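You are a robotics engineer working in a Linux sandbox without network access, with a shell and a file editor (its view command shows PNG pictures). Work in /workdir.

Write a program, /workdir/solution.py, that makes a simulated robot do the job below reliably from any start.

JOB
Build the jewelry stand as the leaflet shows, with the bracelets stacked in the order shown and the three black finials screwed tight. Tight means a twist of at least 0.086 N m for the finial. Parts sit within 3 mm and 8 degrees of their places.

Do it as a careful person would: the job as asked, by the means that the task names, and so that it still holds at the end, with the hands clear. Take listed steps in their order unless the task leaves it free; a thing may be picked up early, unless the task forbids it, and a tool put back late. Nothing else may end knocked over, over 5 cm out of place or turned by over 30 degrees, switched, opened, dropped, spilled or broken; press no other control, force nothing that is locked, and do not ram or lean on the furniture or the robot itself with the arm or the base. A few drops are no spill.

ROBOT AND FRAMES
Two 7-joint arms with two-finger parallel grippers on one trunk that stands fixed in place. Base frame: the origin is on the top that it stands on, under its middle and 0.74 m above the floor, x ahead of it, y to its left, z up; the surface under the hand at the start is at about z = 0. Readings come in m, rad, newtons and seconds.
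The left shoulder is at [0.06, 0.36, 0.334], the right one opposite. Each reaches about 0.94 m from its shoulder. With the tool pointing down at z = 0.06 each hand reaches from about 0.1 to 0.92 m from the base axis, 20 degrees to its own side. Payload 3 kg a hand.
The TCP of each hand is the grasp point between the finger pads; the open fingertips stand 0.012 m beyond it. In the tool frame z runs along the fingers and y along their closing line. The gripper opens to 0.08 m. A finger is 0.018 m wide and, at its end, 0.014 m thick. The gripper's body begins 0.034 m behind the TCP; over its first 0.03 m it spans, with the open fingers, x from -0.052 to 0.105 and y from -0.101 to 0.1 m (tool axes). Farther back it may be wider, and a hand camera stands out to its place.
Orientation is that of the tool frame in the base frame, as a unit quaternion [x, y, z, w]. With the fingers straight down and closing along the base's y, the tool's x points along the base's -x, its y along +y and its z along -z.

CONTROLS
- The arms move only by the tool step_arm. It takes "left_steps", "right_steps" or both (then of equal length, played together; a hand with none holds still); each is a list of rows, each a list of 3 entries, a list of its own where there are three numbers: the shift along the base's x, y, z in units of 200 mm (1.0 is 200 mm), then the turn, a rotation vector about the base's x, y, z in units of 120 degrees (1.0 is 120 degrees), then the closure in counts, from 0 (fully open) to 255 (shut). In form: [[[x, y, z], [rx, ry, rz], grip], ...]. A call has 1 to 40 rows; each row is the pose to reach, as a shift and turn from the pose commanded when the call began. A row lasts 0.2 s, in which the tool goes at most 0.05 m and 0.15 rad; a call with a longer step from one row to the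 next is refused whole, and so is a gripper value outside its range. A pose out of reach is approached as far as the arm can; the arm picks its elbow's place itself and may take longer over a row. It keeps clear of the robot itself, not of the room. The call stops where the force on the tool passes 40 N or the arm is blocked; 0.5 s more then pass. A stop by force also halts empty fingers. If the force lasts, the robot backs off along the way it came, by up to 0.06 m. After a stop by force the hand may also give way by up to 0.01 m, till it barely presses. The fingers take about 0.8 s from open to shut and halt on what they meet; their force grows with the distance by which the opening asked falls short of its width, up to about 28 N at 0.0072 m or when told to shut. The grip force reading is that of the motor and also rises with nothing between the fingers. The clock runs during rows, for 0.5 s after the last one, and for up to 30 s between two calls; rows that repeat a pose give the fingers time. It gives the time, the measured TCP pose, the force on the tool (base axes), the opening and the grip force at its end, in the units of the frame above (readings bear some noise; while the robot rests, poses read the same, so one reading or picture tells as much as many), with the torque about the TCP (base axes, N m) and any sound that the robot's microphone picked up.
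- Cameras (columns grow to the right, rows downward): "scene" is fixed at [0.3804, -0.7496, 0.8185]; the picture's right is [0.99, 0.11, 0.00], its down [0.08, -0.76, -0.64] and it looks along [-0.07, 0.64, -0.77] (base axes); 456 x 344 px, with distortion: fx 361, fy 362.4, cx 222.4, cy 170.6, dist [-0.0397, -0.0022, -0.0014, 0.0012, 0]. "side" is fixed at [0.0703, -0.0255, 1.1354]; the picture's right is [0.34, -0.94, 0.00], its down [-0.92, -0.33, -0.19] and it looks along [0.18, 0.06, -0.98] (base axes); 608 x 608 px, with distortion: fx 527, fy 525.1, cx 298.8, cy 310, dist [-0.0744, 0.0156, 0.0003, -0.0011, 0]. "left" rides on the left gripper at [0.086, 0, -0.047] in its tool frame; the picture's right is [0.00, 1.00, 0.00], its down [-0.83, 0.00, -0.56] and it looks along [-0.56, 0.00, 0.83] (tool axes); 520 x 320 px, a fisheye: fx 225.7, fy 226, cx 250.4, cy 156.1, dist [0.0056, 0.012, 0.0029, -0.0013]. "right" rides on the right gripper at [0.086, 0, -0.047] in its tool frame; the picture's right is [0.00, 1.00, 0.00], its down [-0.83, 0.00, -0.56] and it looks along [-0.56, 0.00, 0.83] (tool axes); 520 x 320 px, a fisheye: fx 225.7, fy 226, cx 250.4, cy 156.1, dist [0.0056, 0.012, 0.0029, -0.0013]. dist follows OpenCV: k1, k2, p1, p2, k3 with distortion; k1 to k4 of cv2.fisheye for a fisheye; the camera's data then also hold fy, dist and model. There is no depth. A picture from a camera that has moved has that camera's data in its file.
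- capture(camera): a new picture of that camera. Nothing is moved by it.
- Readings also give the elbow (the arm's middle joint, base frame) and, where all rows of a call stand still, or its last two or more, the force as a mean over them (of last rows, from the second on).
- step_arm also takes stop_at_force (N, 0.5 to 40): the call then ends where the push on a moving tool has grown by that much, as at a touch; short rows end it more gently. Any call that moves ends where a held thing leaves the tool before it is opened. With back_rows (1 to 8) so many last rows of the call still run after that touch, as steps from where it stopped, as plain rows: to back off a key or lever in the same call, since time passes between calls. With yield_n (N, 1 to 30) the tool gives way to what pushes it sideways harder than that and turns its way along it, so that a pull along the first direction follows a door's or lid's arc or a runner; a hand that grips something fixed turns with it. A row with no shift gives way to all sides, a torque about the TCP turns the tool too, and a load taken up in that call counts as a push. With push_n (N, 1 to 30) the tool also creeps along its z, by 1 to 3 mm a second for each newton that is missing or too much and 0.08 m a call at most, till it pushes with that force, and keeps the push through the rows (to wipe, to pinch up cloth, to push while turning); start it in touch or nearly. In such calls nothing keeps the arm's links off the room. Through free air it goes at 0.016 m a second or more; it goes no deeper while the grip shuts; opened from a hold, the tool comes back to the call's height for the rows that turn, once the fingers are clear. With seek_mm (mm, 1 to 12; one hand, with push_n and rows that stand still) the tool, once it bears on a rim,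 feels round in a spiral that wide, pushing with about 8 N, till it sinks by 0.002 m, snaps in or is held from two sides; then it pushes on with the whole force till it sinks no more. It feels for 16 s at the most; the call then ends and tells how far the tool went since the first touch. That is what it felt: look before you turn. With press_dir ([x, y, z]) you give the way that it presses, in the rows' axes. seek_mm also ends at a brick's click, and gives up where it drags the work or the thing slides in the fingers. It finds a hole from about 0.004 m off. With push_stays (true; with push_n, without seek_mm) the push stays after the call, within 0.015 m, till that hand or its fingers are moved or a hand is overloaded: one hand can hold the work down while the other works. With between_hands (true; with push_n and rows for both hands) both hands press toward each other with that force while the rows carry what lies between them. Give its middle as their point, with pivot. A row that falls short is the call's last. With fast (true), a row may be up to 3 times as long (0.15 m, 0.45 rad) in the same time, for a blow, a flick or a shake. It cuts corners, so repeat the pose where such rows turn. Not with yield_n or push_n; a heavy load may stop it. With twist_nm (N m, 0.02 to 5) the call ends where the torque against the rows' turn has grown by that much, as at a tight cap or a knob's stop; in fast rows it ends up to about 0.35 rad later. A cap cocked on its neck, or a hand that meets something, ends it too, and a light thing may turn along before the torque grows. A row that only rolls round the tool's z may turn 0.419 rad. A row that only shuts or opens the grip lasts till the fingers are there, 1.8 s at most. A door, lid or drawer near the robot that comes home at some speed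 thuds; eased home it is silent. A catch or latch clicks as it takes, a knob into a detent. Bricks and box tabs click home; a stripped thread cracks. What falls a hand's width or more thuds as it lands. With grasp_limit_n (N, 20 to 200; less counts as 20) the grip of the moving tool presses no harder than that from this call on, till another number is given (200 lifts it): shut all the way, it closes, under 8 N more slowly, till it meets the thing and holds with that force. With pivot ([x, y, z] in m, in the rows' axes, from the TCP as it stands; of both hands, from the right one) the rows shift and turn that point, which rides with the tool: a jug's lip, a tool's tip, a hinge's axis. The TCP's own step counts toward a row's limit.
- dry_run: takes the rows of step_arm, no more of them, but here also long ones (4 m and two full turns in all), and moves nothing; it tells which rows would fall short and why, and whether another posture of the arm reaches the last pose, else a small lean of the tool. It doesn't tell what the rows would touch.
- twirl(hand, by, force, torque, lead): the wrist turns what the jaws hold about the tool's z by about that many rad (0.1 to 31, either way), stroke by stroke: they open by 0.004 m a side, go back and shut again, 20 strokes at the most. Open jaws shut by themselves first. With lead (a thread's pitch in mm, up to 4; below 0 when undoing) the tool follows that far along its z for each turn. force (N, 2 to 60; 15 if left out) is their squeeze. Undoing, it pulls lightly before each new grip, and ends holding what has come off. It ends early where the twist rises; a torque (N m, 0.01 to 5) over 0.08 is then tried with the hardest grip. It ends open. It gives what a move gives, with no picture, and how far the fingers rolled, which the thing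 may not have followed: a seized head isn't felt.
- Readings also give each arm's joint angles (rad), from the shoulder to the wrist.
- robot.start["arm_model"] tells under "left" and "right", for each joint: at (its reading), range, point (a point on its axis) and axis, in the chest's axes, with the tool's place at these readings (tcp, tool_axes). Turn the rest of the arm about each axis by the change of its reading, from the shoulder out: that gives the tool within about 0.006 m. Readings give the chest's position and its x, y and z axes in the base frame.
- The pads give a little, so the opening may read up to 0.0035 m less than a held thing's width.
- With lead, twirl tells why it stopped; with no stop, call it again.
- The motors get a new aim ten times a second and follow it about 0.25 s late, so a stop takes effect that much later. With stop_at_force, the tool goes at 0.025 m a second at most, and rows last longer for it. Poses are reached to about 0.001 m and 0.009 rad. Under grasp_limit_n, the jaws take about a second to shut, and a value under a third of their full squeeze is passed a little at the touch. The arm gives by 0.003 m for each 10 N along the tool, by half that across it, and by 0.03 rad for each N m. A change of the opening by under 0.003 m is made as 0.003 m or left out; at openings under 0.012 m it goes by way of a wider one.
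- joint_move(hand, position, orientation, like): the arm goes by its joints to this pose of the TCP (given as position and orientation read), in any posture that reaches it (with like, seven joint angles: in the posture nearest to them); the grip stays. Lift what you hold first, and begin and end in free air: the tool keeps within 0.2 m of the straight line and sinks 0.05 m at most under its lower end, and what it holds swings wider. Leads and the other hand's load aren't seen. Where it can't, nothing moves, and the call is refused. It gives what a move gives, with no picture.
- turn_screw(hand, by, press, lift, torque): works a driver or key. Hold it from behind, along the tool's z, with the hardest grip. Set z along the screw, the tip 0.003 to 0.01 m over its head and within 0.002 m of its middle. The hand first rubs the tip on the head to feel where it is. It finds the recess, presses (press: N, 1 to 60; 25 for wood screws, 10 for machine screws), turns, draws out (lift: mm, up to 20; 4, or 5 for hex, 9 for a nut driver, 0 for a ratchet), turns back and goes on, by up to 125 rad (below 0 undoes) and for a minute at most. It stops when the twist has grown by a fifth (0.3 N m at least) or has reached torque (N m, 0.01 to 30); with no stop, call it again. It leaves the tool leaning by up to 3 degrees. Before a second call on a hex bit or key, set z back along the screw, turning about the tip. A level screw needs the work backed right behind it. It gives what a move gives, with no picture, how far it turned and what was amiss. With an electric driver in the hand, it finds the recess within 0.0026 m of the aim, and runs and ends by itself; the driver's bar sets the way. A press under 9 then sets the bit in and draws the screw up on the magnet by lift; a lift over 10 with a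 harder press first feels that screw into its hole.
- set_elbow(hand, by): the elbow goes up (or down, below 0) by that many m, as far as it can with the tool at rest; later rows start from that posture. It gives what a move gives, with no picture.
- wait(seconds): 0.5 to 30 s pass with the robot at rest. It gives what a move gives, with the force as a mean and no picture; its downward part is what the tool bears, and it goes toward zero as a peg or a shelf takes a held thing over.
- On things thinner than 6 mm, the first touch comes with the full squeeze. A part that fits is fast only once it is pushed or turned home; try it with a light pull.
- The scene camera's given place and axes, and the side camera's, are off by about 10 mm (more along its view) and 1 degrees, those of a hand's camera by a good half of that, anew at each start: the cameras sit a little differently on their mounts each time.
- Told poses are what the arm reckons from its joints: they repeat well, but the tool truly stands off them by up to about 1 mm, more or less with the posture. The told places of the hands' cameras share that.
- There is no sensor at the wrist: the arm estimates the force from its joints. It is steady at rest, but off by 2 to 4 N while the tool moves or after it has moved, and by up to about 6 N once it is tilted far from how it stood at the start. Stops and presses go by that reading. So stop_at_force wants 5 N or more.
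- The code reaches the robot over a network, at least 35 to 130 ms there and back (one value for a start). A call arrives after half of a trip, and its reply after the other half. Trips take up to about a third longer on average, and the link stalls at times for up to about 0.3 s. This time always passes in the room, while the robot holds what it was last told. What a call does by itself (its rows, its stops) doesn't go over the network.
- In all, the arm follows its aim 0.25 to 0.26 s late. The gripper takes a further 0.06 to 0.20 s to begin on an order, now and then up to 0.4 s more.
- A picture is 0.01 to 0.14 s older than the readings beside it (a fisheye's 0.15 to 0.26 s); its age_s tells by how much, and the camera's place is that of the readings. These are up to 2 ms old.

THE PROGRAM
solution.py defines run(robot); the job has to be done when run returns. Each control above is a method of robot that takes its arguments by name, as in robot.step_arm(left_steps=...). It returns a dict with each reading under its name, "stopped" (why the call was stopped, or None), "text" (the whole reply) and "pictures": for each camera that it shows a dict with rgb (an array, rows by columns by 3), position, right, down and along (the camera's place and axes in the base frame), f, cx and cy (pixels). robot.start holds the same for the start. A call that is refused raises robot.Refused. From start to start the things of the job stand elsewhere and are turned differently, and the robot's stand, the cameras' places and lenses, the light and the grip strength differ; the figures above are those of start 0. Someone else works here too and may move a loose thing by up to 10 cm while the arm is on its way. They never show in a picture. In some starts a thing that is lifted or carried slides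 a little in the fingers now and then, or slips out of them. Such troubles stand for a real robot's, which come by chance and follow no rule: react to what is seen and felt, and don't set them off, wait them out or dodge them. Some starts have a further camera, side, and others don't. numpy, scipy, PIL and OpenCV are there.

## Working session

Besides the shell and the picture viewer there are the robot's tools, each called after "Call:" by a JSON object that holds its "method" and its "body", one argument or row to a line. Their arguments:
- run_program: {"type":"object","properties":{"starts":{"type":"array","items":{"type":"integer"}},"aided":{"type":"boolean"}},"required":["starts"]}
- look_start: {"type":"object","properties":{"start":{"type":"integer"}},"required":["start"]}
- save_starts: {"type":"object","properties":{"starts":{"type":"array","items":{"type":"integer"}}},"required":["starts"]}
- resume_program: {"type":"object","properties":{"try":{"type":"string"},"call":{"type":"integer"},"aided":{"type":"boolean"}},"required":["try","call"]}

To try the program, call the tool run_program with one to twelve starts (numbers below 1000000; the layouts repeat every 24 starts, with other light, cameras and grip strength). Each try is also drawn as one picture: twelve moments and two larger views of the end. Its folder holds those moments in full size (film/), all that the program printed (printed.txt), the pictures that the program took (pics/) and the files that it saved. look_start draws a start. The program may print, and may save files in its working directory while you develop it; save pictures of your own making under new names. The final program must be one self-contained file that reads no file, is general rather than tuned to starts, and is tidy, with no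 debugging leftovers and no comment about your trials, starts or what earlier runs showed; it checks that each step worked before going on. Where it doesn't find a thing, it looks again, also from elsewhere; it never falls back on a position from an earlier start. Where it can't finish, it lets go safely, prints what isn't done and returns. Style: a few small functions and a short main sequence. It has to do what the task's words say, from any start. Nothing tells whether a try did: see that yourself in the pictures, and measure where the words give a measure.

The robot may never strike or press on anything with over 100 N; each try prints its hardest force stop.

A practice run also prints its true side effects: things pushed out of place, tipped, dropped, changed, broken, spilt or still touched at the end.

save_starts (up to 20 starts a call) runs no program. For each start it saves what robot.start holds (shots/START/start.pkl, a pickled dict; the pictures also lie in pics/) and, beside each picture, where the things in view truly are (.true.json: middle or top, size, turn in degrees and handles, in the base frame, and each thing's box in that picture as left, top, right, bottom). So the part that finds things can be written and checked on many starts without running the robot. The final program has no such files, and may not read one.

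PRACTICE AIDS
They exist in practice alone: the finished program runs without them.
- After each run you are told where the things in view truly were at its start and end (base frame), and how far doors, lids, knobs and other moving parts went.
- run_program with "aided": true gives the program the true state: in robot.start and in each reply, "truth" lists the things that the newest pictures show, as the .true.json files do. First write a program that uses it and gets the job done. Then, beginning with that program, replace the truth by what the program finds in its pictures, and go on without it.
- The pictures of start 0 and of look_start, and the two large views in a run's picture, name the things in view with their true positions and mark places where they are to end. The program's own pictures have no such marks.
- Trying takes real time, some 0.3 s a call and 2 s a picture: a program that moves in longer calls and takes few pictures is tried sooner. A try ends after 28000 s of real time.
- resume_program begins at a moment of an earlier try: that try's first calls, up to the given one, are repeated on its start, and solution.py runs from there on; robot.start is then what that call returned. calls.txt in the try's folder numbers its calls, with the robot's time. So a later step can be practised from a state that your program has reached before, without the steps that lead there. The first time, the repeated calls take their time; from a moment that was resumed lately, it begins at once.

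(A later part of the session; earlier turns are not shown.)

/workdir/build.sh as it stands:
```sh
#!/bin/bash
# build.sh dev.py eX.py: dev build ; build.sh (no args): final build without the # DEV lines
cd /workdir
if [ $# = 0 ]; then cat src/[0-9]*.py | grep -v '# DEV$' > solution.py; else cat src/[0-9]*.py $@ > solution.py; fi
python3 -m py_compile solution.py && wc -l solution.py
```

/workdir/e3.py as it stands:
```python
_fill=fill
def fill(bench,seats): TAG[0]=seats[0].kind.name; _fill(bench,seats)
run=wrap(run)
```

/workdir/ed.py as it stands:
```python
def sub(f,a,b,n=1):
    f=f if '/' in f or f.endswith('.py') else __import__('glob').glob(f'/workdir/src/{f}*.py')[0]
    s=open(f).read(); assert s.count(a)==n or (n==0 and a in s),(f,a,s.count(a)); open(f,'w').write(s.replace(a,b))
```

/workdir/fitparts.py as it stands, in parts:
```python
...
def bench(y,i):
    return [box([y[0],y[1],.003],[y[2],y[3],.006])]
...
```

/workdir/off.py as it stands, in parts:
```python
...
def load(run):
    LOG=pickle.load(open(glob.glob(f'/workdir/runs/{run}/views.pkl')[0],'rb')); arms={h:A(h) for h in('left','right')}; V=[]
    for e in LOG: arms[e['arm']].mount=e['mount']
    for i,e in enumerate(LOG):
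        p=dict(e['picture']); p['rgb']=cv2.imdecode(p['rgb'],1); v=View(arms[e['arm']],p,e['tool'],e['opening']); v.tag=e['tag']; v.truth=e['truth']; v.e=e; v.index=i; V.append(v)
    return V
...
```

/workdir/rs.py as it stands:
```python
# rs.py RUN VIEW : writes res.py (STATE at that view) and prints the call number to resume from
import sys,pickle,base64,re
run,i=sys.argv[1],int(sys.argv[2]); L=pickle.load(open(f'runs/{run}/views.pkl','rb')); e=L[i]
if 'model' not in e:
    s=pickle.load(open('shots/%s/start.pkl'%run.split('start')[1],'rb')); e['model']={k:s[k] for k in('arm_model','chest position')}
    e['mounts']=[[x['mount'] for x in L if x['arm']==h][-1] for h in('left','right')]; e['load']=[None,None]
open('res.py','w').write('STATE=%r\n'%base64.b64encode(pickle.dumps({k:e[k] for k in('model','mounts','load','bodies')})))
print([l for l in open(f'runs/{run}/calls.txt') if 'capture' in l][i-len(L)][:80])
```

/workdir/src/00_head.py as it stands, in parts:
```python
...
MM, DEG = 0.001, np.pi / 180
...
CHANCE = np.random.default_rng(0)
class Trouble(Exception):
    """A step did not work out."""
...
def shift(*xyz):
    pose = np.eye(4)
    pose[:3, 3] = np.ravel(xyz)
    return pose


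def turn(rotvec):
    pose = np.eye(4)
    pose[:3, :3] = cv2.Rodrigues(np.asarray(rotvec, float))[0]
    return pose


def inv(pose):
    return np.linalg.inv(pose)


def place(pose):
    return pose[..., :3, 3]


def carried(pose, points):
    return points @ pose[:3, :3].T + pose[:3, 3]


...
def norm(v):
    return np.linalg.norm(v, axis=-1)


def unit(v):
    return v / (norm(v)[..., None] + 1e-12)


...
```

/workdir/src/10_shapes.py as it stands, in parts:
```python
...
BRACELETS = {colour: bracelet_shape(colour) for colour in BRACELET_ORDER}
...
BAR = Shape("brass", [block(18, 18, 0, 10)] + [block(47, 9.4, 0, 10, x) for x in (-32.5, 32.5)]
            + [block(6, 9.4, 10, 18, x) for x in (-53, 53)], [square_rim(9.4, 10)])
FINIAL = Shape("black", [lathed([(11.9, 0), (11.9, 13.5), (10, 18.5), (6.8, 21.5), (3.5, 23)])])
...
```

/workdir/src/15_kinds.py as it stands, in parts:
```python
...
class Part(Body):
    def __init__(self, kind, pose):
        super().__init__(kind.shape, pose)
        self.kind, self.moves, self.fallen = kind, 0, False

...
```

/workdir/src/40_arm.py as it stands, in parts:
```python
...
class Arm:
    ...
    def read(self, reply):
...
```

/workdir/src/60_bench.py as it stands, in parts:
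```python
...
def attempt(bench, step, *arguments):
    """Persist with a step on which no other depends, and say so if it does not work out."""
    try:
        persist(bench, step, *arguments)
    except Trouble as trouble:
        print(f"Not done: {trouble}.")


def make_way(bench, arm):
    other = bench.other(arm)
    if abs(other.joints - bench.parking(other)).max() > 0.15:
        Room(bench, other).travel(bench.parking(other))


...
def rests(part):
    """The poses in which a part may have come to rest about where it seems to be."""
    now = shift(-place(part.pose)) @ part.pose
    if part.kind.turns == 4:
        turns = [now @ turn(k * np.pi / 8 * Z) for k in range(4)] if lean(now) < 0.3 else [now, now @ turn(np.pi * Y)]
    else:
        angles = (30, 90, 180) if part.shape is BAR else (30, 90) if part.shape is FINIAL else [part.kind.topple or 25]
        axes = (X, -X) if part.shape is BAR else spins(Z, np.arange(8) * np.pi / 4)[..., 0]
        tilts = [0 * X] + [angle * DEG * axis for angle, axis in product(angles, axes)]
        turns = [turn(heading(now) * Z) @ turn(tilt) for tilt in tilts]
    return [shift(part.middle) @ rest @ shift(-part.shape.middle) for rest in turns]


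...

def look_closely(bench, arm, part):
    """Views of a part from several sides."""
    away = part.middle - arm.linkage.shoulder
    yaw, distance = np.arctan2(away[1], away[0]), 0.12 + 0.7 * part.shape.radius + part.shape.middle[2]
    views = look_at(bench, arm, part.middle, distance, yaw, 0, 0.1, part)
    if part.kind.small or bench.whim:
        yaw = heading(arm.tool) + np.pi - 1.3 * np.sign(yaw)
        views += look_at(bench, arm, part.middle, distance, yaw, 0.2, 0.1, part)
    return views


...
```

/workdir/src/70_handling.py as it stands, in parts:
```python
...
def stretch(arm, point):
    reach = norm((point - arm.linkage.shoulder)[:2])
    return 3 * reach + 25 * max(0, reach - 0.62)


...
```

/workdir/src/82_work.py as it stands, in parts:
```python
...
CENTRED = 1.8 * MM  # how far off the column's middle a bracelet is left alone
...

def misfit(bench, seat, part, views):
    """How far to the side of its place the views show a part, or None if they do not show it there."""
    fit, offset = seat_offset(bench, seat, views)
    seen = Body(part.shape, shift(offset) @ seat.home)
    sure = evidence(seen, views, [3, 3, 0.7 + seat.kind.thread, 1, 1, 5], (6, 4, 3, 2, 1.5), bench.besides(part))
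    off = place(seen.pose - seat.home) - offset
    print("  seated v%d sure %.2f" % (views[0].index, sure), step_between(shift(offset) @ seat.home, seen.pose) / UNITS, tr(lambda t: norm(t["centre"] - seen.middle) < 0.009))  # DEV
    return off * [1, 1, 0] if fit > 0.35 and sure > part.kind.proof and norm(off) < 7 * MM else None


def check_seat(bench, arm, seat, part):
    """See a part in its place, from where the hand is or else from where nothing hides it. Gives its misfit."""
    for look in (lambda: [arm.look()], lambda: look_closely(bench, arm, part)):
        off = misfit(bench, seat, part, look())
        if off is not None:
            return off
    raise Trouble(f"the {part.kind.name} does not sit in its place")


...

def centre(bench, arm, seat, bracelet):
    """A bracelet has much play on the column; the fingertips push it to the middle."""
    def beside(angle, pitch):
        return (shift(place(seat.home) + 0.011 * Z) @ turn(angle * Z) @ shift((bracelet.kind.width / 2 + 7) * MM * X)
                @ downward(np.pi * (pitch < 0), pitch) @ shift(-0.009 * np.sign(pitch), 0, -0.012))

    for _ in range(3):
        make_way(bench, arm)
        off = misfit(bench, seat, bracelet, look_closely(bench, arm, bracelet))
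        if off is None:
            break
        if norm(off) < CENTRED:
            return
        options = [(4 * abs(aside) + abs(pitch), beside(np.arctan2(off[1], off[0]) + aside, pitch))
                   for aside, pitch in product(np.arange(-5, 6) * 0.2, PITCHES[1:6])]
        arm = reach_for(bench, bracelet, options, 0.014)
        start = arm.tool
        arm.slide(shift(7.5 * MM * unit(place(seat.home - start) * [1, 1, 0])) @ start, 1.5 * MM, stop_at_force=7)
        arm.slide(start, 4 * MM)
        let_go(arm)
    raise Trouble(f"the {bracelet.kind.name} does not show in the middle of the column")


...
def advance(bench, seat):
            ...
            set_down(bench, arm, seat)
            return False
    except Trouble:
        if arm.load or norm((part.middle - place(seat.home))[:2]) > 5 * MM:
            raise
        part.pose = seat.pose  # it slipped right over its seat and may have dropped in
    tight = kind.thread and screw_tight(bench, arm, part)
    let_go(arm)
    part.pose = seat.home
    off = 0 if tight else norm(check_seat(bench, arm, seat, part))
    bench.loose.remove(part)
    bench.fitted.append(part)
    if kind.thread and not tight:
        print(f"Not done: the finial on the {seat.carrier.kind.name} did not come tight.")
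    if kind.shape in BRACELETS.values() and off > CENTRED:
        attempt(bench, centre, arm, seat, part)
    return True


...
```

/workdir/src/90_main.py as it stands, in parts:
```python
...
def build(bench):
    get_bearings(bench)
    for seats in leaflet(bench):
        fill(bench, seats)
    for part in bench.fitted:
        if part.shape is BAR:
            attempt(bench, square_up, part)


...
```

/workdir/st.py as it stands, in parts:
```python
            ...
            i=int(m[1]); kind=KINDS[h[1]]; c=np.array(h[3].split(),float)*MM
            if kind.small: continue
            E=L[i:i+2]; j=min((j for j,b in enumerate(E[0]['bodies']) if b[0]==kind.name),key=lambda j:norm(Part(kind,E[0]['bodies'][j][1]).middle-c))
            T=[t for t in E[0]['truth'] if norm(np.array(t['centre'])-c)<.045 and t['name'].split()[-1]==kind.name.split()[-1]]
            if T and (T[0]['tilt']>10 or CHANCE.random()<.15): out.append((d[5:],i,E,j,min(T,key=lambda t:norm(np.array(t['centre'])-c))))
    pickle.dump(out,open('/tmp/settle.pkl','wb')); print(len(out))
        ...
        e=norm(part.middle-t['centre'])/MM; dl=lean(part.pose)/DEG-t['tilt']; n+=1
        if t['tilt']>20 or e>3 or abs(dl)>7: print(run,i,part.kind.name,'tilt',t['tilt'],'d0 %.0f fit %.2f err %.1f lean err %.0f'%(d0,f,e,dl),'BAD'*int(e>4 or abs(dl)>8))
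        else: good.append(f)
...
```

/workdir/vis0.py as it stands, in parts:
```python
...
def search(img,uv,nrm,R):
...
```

```bash
cd /workdir && cat > tk.py <<'EOF'
# tk.py RUN name [zlo zhi]: truth changes of things over the views
import sys,pickle,numpy as np
L=pickle.load(open(f'runs/{sys.argv[1]}/views.pkl','rb')); seen=[]; lo,hi=map(float,sys.argv[3:5]) if len(sys.argv)>3 else (-1,9)
for i,e in enumerate(L):
    for t in e['truth'] or []:
        c=np.array(t['centre'])
        if sys.argv[2] in t['name'] and lo<c[2]<hi and all(np.linalg.norm(c-s)>.0012 for s in seen):
            seen.append(c); print('v%d %s (%d,%d,%d) y%d t%d;'%(i,e['tag'],*(c*1000).round(),t['yaw'],t['tilt']),end=' ')
print()
EOF
python3 tk.py 033_start0 "resin" .025 .07; python3 tk.py 033_start5 "resin" .025 .07; grep -A1 -B1 "seated.*bracelet" runs/033_start{0,5}/printed.txt | grep seated | tr -s ' ' | cut -c1-220; grep -E "40 N|passed its|blocked" runs/033_start5/printed.txt | head -3 | cut -c1-300
```

```text
v89 red bracelet (255,-404,55) y129 t0; v90 red bracelet (407,-300,54) y-126 t1; v94 red bracelet (408,-299,69) y-126 t0; v95 red bracelet (398,-88,44) y-100 t19; v107 red bracelet (409,-276,61) y-29 t4; v113 red bracelet (408,-274,68) y-30 t1; v116 red bracelet (321,38,32) y67 t0; v120 yellow bracelet (237,-277,51) y176 t6; v125 yellow bracelet (407,-300,68) y-94 t0; v128 yellow bracelet (321,38,48) y-68 t0; v132 teal bracelet (479,-406,68) y-68 t1; v133 teal bracelet (378,-6,58) y-4 t26; v145 teal bracelet (406,476,53) y27 t7; v151 teal bracelet (405,478,62) y27 t1; v154 teal bracelet (324,38,64) y-53 t0; 
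v93 red bracelet (252,-406,60) y-36 t1; v94 red bracelet (432,-276,53) y-7 t1; v98 red bracelet (432,-275,69) y-6 t0; v101 red bracelet (320,38,32) y115 t0; v105 yellow bracelet (224,-259,69) y-53 t0; v108 yellow bracelet (321,37,48) y18 t0; v113 teal bracelet (318,41,48) y19 t0; v113 teal bracelet (393,-43,32) y128 t180; v127 teal bracelet (320,39,64) y54 t180; 
runs/033_start0/printed.txt: seated v116 sure 0.36 [-0.27 0.11 0.36 0.07 -0. 0.36] bracelet(321,38,32 y67 t0)
runs/033_start0/printed.txt: seated v128 sure 0.43 [ 0.03 -0.39 0.13 -0.02 -0.13 -0.35] bracelet(321,38,48 y-68 t0)
runs/033_start0/printed.txt: seated v154 sure 0.27 [ 1.68 -0.3 0.82 -0.35 -1.04 -0.38] column(321,38,60 y40 t0) bracelet(324,38,64 y-53 t0)
runs/033_start5/printed.txt: seated v101 sure 0.39 [-0.19 0.26 0.28 0.18 -0.17 -0.03] bracelet(320,38,32 y115 t0)
runs/033_start5/printed.txt: seated v108 sure 0.34 [ 0.5 -0.36 0.47 0.01 -0.29 0.79] bracelet(321,37,48 y18 t0)
runs/033_start5/printed.txt: seated v127 sure 0.40 [-0.23 0.96 0.64 0.81 -0.13 0.11] column(320,38,60 y104 t0) bracelet(320,39,64 y54 t180)
  ## right step_arm t460 v72 right joints allow a turn about the tool's z of: [2.967, -4.363] | stops so far: 1, the hardest at 40 N | stopped in row 1 (right hand): the force on the tool passed its limit at 40 N (the readings are from after the stop); the commanded pose is now the measured one
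```

```bash
cd /workdir && grep -B8 -A3 "passed its" runs/033_start5/printed.txt | grep -v "stock" | tr -s ' ' | cut -c1-130; echo; awk '/DROP finial.*v274/{f=1} f' runs/033_start11/printed.txt | grep -v -E '##|stock|base gain|seen' | head -42 | tr -s ' ' | cut -c1-130; python3 tk.py 033_start11 finial | tr ';' '\n' | awk '{v=substr($1,2)+0} v>274 && v<335' | tr '\n' ';'
```

```text
 set down [ 431.48 -274.45 31.97] lean 90 -1.3131946268414296
column right [ 431.48 -274.45 31.97]
 settle v65 fit 0.82 lean 90.1 off flat 65.0 [ 429.71 -273.16 33.01]
 hover v69 sure 0.39 pitch -12
 gripped [ 0.19 0.06 -0.51 0.05 0.18 -0.13] [-0.2 -0.6 2. ] 0.053 False
 hold v70 fit 0.79 alt 0.74 w 53.0 [ 0.88 -0.05 -0.2 -0. 0.04 -0. ] 
 hold v71 fit 0.79 alt 0.73 w 53.0 [ 0.77 0.02 -0.11 -0.01 0.07 -0.01] 
 set down [ 432.73 -399.78 50.03] lean 23 0.48799288464233814
 ## right step_arm t460 v72 right joints allow a turn about the tool's z of: [2.967, -4.363] | stops so far: 1, the hardest at 40 
column right [ 432.73 -399.78 42. ]
 settle v72 fit 0.87 lean 0.0 off flat 0.4 [ 448.67 -400.66 41.56]
 hover v76 sure 0.36 pitch 0

>>> DROP finial [556.35 121.68 172.74] v274
Trying again: the finial slipped out of the fingers.
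finial left [509.14 86.42 15.79]
 settle v280 fit 0.53 lean 18.7 off flat 12.0 [509.2 85.76 18.65]
 hover v284 sure 0.12 pitch -10
 gripped [-0.16 -0.25 -0.69 -0.16 -0.27 -0.05] [-0.1 0.7 -0.7] 0.0249 False
 set down [354.8 249.58 24.41] lean 10 5.049398556791078
finial left [354.8 249.58 17.5 ]
 settle v287 fit 0.46 lean 9.0 off flat 9.8 [356.73 249.75 25.13]
 hover v291 sure 0.17 pitch 0
 gripped [ 1.01 0.37 0.07 0. -0. -0.07] [-0.4 -0.3 0. ] 0.0222 False
 set down [380.36 274.65 24.86] lean 5 6.35758518357879
finial left [380.36 274.65 17.5 ]
 settle v294 fit 0.56 lean 16.1 off flat 13.7 [377.17 274.53 27.21]
 hover v298 sure 0.29 pitch 12
 gripped [ 0.13 -0.03 0.19 0.14 0.32 -0.1 ] [-0.1 -0.1 0.1] 0.0229 False
 set down [405.75 274.61 27.25] lean 0 5.380287642829242
Trying again: the finial has been put down again and again.
finial left [405.75 274.61 17.5 ]
 settle v307 fit 0.56 lean 1.0 off flat 10.2 [405.85 274.78 27.48]
 hover v311 sure 0.08 pitch -0
 gripped [ 0.12 0. -0.07 0.09 -0.08 0.19] [-0.7 0.3 -1.4] 0.0226 False
 set down [381.38 223.94 27.87] lean 0 10.265144598304909
Trying again: the finial has been put down again and again.
finial left [381.38 223.94 17.5 ]
 settle v320 fit 0.53 lean 2.0 off flat 9.3 [380.8 224.35 26.33]
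 hover v324 sure 0.18 pitch -0
 gripped [-0.04 -0.05 -0.32 -0.11 -0.03 0.12] [-0.7 1.3 -0.2] 0.0231 False
 set down [380.93 274.29 26.22] lean 1 8.621520183885984
Trying again: the finial has been put down again and again.
finial left [380.93 274.29 17.5 ]
 settle v333 fit 0.49 lean 1.2 off flat 9.2 [381.58 274.21 26.45]
 hover v337 sure 0.14 pitch 0
 gripped [ 0. 0.09 0.06 -0.09 -0.21 0.05] [-1.2 0.7 -0.6] 0.0217 False
 set down [405.07 274.79 26.35] lean 1 8.623959053638341
Trying again: the finial has been put down again and again.
finial left [405.07 274.79 17.5 ]
 settle v346 fit 0.57 lean 1.4 off flat 10.4 [404.81 274.8 27.63]
 hover v350 sure 0.14 pitch 0
 gripped [ 0.01 0.36 -0.33 -0.26 -0.02 -0.16] [-0.9 0.3 -0.9] 0.0229 False
 set down [405.85 274.95 27.63] lean 0 10.086266664710859
Trying again: the finial has been put down again and again.
 v285 finial (504,88,67) y31 t162; v286 finial (356,248,52) y-114 t162; v287 finial (356,248,18) y-114 t163; v292 finial (354,248,72) y-110 t164; v293 finial (381,276,51) y17 t171; v294 finial (379,275,18) y21 t163; v299 finial (379,275,72) y22 t163; v300 finial (405,275,52) y42 t179; v301 finial (405,275,18) y42 t180; v312 finial (405,275,72) y42 t179; v313 finial (380,225,48) y126 t179; v314 finial (380,224,18) y126 t180; v325 finial (380,225,73) y126 t180; v326 finial (380,275,49) y-114 t178; v327 finial (381,274,18) y-114 t180;
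```

```bash
cd /workdir && cat > dl.py <<'EOF'
# dl.py RUN: drop places and landing places relative to the base (u along, v toward the sockets)
from h1 import *
for d in sorted(glob.glob(f'runs/{sys.argv[1]}_*'),key=lambda d:int(d.split('start')[1])):
    L=pickle.load(open(d+'/views.pkl','rb')); o=[]
    for m in re.finditer(r'>>> DROP ([a-z ]+) \[(.*)\] v(\d+)',open(d+'/printed.txt').read()):
        k=m[1].split()[-1]; i=int(m[3])
        if not re.search(sys.argv[2],k): continue
        B=inv(next(p for n,p,f in L[i]['bodies'] if n=='base')); c=np.array(m[2].split(),float)*MM
        old=[np.array(t['centre']) for e in L[:i] for t in e['truth'] if k in t['name']]
        new=[t for e in L[i:i+6] for t in e['truth'] if k in t['name'] and min(norm(t['centre']-x) for x in old)>.004]
        o.append('%s v%d %s>%s'%(k[:3],i,tuple(int(x) for x in carried(B,c)/MM),'%s t%d'%(tuple(int(x) for x in carried(B,np.array(new[0]['centre']))/MM),new[0]['tilt']) if new else '-'))
    print(d.split('start')[1],'; '.join(o).replace(', ',','))
EOF
python3 dl.py 033 'bar|finial|post'
```

```text
0 fin v250 (353,102,95)>(352,102,12) t0
1 pos v162 (36,129,214)>(37,131,65) t0; fin v254 (89,49,222)>(89,49,148) t0
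2 pos v156 (-213,153,214)>(-212,221,85) t32
3 pos v133 (-13,75,154)>(-8,76,84) t0; fin v202 (90,49,226)>(90,48,148) t0; fin v208 (-41,110,245)>(-41,111,12) t0; fin v220 (-12,62,280)>-
5 bar v162 (146,85,168)>(147,84,9) t0; bar v174 (-98,52,318)>(-159,61,13) t4; bar v186 (-53,114,446)>(-18,116,9) t0
6 pos v112 (-18,-14,213)>(60,-1,24) t90
8 pos v137 (-137,159,326)>(-5,109,6) t90; pos v162 (88,49,131)>(90,47,83) t0; bar v178 (-284,140,326)>(-255,113,15) t167; bar v223 (196,102,116)>(199,103,9) t0
10 bar v158 (91,266,79)>(111,278,10) t90
11 bar v169 (-70,-2,272)>(-47,61,19) t171; bar v198 (272,110,101)>(272,109,9) t0; fin v235 (-329,101,128)>(-378,108,11) t86; fin v262 (-20,64,297)>(-220,165,5) t0; fin v274 (-219,211,166)>(-186,161,5) t163
12 pos v135 (49,109,190)>(50,109,66) t0; bar v156 (-53,128,227)>(-50,127,10) t90Traceback (most recent call last):
  File "/workdir/dl.py", line 8, in <module>
    B=inv(next(p for n,p,f in L[i]['bodies'] if n=='base')); c=np.array(m[2].split(),float)*MM
                              ~^^^
IndexError: list index out of range
```

```bash
cd /workdir && python3 - <<'EOF'
from ed import sub
sub('60','''        angles = (30, 90, 180) if part.shape is BAR else (30, 90) if part.shape is FINIAL else [part.kind.topple or 25]
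''','''        angles = (30, 90, 170) if part.kind.small else [part.kind.topple or 25]
''')
sub('60','''def look_closely(bench, arm, part):
    """Views of a part from several sides."""''','''def look_closely(bench, arm, part):
    """Views of a part from one side and, where it is hard to make out or has given trouble, from another."""''')
sub('60','if part.kind.small or bench.whim:','if part.kind.small or bench.whim or part in bench.fitted:')
sub('15','self.kind, self.moves, self.fallen = kind, 0, False','self.kind, self.moves, self.fallen, self.seat = kind, 0, False, None')
sub('82','''def misfit(bench, seat, part, views):
    """How far to the side of its place the views show a part, or None if they do not show it there."""
''','''def misfit(bench, part, views):
    """How far to the side of its place the views show a part, or None if they do not show it there."""
    seat = part.seat
''')
sub('82','''def check_seat(bench, arm, seat, part):
    """See a part in its place, from where the hand is or else from where nothing hides it. Gives its misfit."""
    for look in (lambda: [arm.look()], lambda: look_closely(bench, arm, part)):
        off = misfit(bench, seat, part, look())
        if off is not None:
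            return off
    raise Trouble(f"the {part.kind.name} does not sit in its place")
''','''def check_seat(bench, arm, part):
    """See a part in its place, from where the hand is or else from where nothing hides it."""
    if misfit(bench, part, [arm.look()]) is None and misfit(bench, part, look_closely(bench, arm, part)) is None:
        raise Trouble(f"the {part.kind.name} does not sit in its place")
''')
sub('82','def centre(bench, arm, seat, bracelet):','def centre(bench, bracelet):')
sub('82','''        return (shift(place(seat.home) + 0.011 * Z) @ turn(angle * Z)''','''        return (shift(place(home) + 0.011 * Z) @ turn(angle * Z)''')
sub('82','''    for _ in range(3):
        make_way(bench, arm)
        off = misfit(bench, seat, bracelet, look_closely(bench, arm, bracelet))
''','''    home = bracelet.seat.home
    arm = min(bench.arms, key=lambda arm: stretch(arm, place(home)) + bench.whim * CHANCE.random())
    for _ in range(3):
        make_way(bench, arm)
        off = misfit(bench, bracelet, look_closely(bench, arm, bracelet))
''')
sub('82','unit(place(seat.home - start) * [1, 1, 0])','unit(place(home - start) * [1, 1, 0])')
sub('82','''    part.pose = seat.home
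    off = 0 if tight else norm(check_seat(bench, arm, seat, part))
''','''    part.pose, part.seat = seat.home, seat
    if not tight:
        check_seat(bench, arm, part)
''')
sub('82','''    if kind.shape in BRACELETS.values() and off > CENTRED:
        attempt(bench, centre, arm, seat, part)
''','''    if kind.shape in BRACELETS.values():
        attempt(bench, centre, part)
''')
sub('90','''        if part.shape is BAR:
            attempt(bench, square_up, part)
''','''        if part.shape in BRACELETS.values():
            attempt(bench, centre, part)
        elif part.shape is BAR:
            attempt(bench, square_up, part)
''')
s=open('st.py').read()
s=s.replace("if kind.small: continue\n","if kind.small and int(d[5:8])<33: continue\n            n=4 if kind.small or (i+3<len(L) and L[i+3]['opening']>.078 and abs(norm(place(L[i+2]['tool']-L[i+3]['tool']))-.1)<.004) else 2\n").replace("E=L[i:i+2]","E=L[i:i+n]")
s=s.replace("if t['tilt']>20 or e>3","if t['tilt']>120 or e>3").replace("or abs(dl)>7:","or abs(dl)>12:").replace("abs(dl)>8","abs(dl)>12").replace("if T and (T[0]['tilt']>10 or CHANCE.random()<.15)","if T and (T[0]['tilt']>10 and CHANCE.random()<(.25 if i>300 else 1) or CHANCE.random()<.1+.3*kind.small)")
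open('st.py','w').write(s)
EOF
./build.sh dev.py e3.py; python3 st.py build; (python3 st.py eval finial > /tmp/f.txt 2>&1; python3 st.py eval co >> /tmp/f.txt 2>&1 ) & python3 st.py eval bar; python3 st.py eval post; wait; cat /tmp/f.txt
```

```text
1957 solution.py
171
033_start11 175 bar tilt 171 d0 8 fit 0.58 err 7.4 lean err -164 BAD
033_start11 182 bar tilt 180 d0 3 fit 0.53 err 1.4 lean err -1 
033_start14 188 bar tilt 0 d0 1 fit 0.57 err 1.4 lean err 12 BAD
033_start8 184 bar tilt 167 d0 8 fit 0.54 err 1.1 lean err -0 
033_start8 207 bar tilt 180 d0 2 fit 0.50 err 0.8 lean err -1 
40 [0.45, 0.48, 0.59] 1.0 s each
023_start13 63 medium post tilt 89 d0 8 fit 0.56 err 3.0 lean err -1 
033_start13 154 short post tilt 49 d0 12 fit 0.41 err 10.8 lean err 1 BAD
6 [0.55, 0.56, 0.59] 7.3 s each
033_start11 280 finial tilt 163 d0 5 fit 0.60 err 1.3 lean err 3 
033_start11 287 finial tilt 163 d0 2 fit 0.65 err 0.4 lean err 1 
033_start11 294 finial tilt 163 d0 1 fit 0.63 err 0.8 lean err 0 
033_start11 307 finial tilt 180 d0 1 fit 0.66 err 1.1 lean err -1 
033_start11 320 finial tilt 180 d0 1 fit 0.63 err 1.1 lean err -2 
033_start11 333 finial tilt 180 d0 1 fit 0.67 err 0.9 lean err -1 
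033_start11 379 finial tilt 180 d0 2 fit 0.66 err 1.1 lean err -2 
033_start11 425 finial tilt 180 d0 1 fit 0.65 err 0.9 lean err -1 
033_start11 451 finial tilt 180 d0 1 fit 0.58 err 1.2 lean err -1 
033_start11 464 finial tilt 180 d0 1 fit 0.66 err 1.3 lean err -2 
033_start11 490 finial tilt 180 d0 1 fit 0.66 err 1.2 lean err -2 
033_start13 249 finial tilt 130 d0 25 fit 0.55 err 25.9 lean err -130 BAD
033_start13 257 finial tilt 130 d0 2 fit 0.51 err 2.4 lean err -88 BAD
28 [0.61, 0.63, 0.71] 2.2 s each
023_start5 69 column tilt 90 d0 33 fit 0.58 err 3.1 lean err 4 
46 [0.54, 0.64, 0.75] 3.5 s each
```

```bash
cd /workdir && ./build.sh dev.py e3.py
```

```text
1957 solution.py
```

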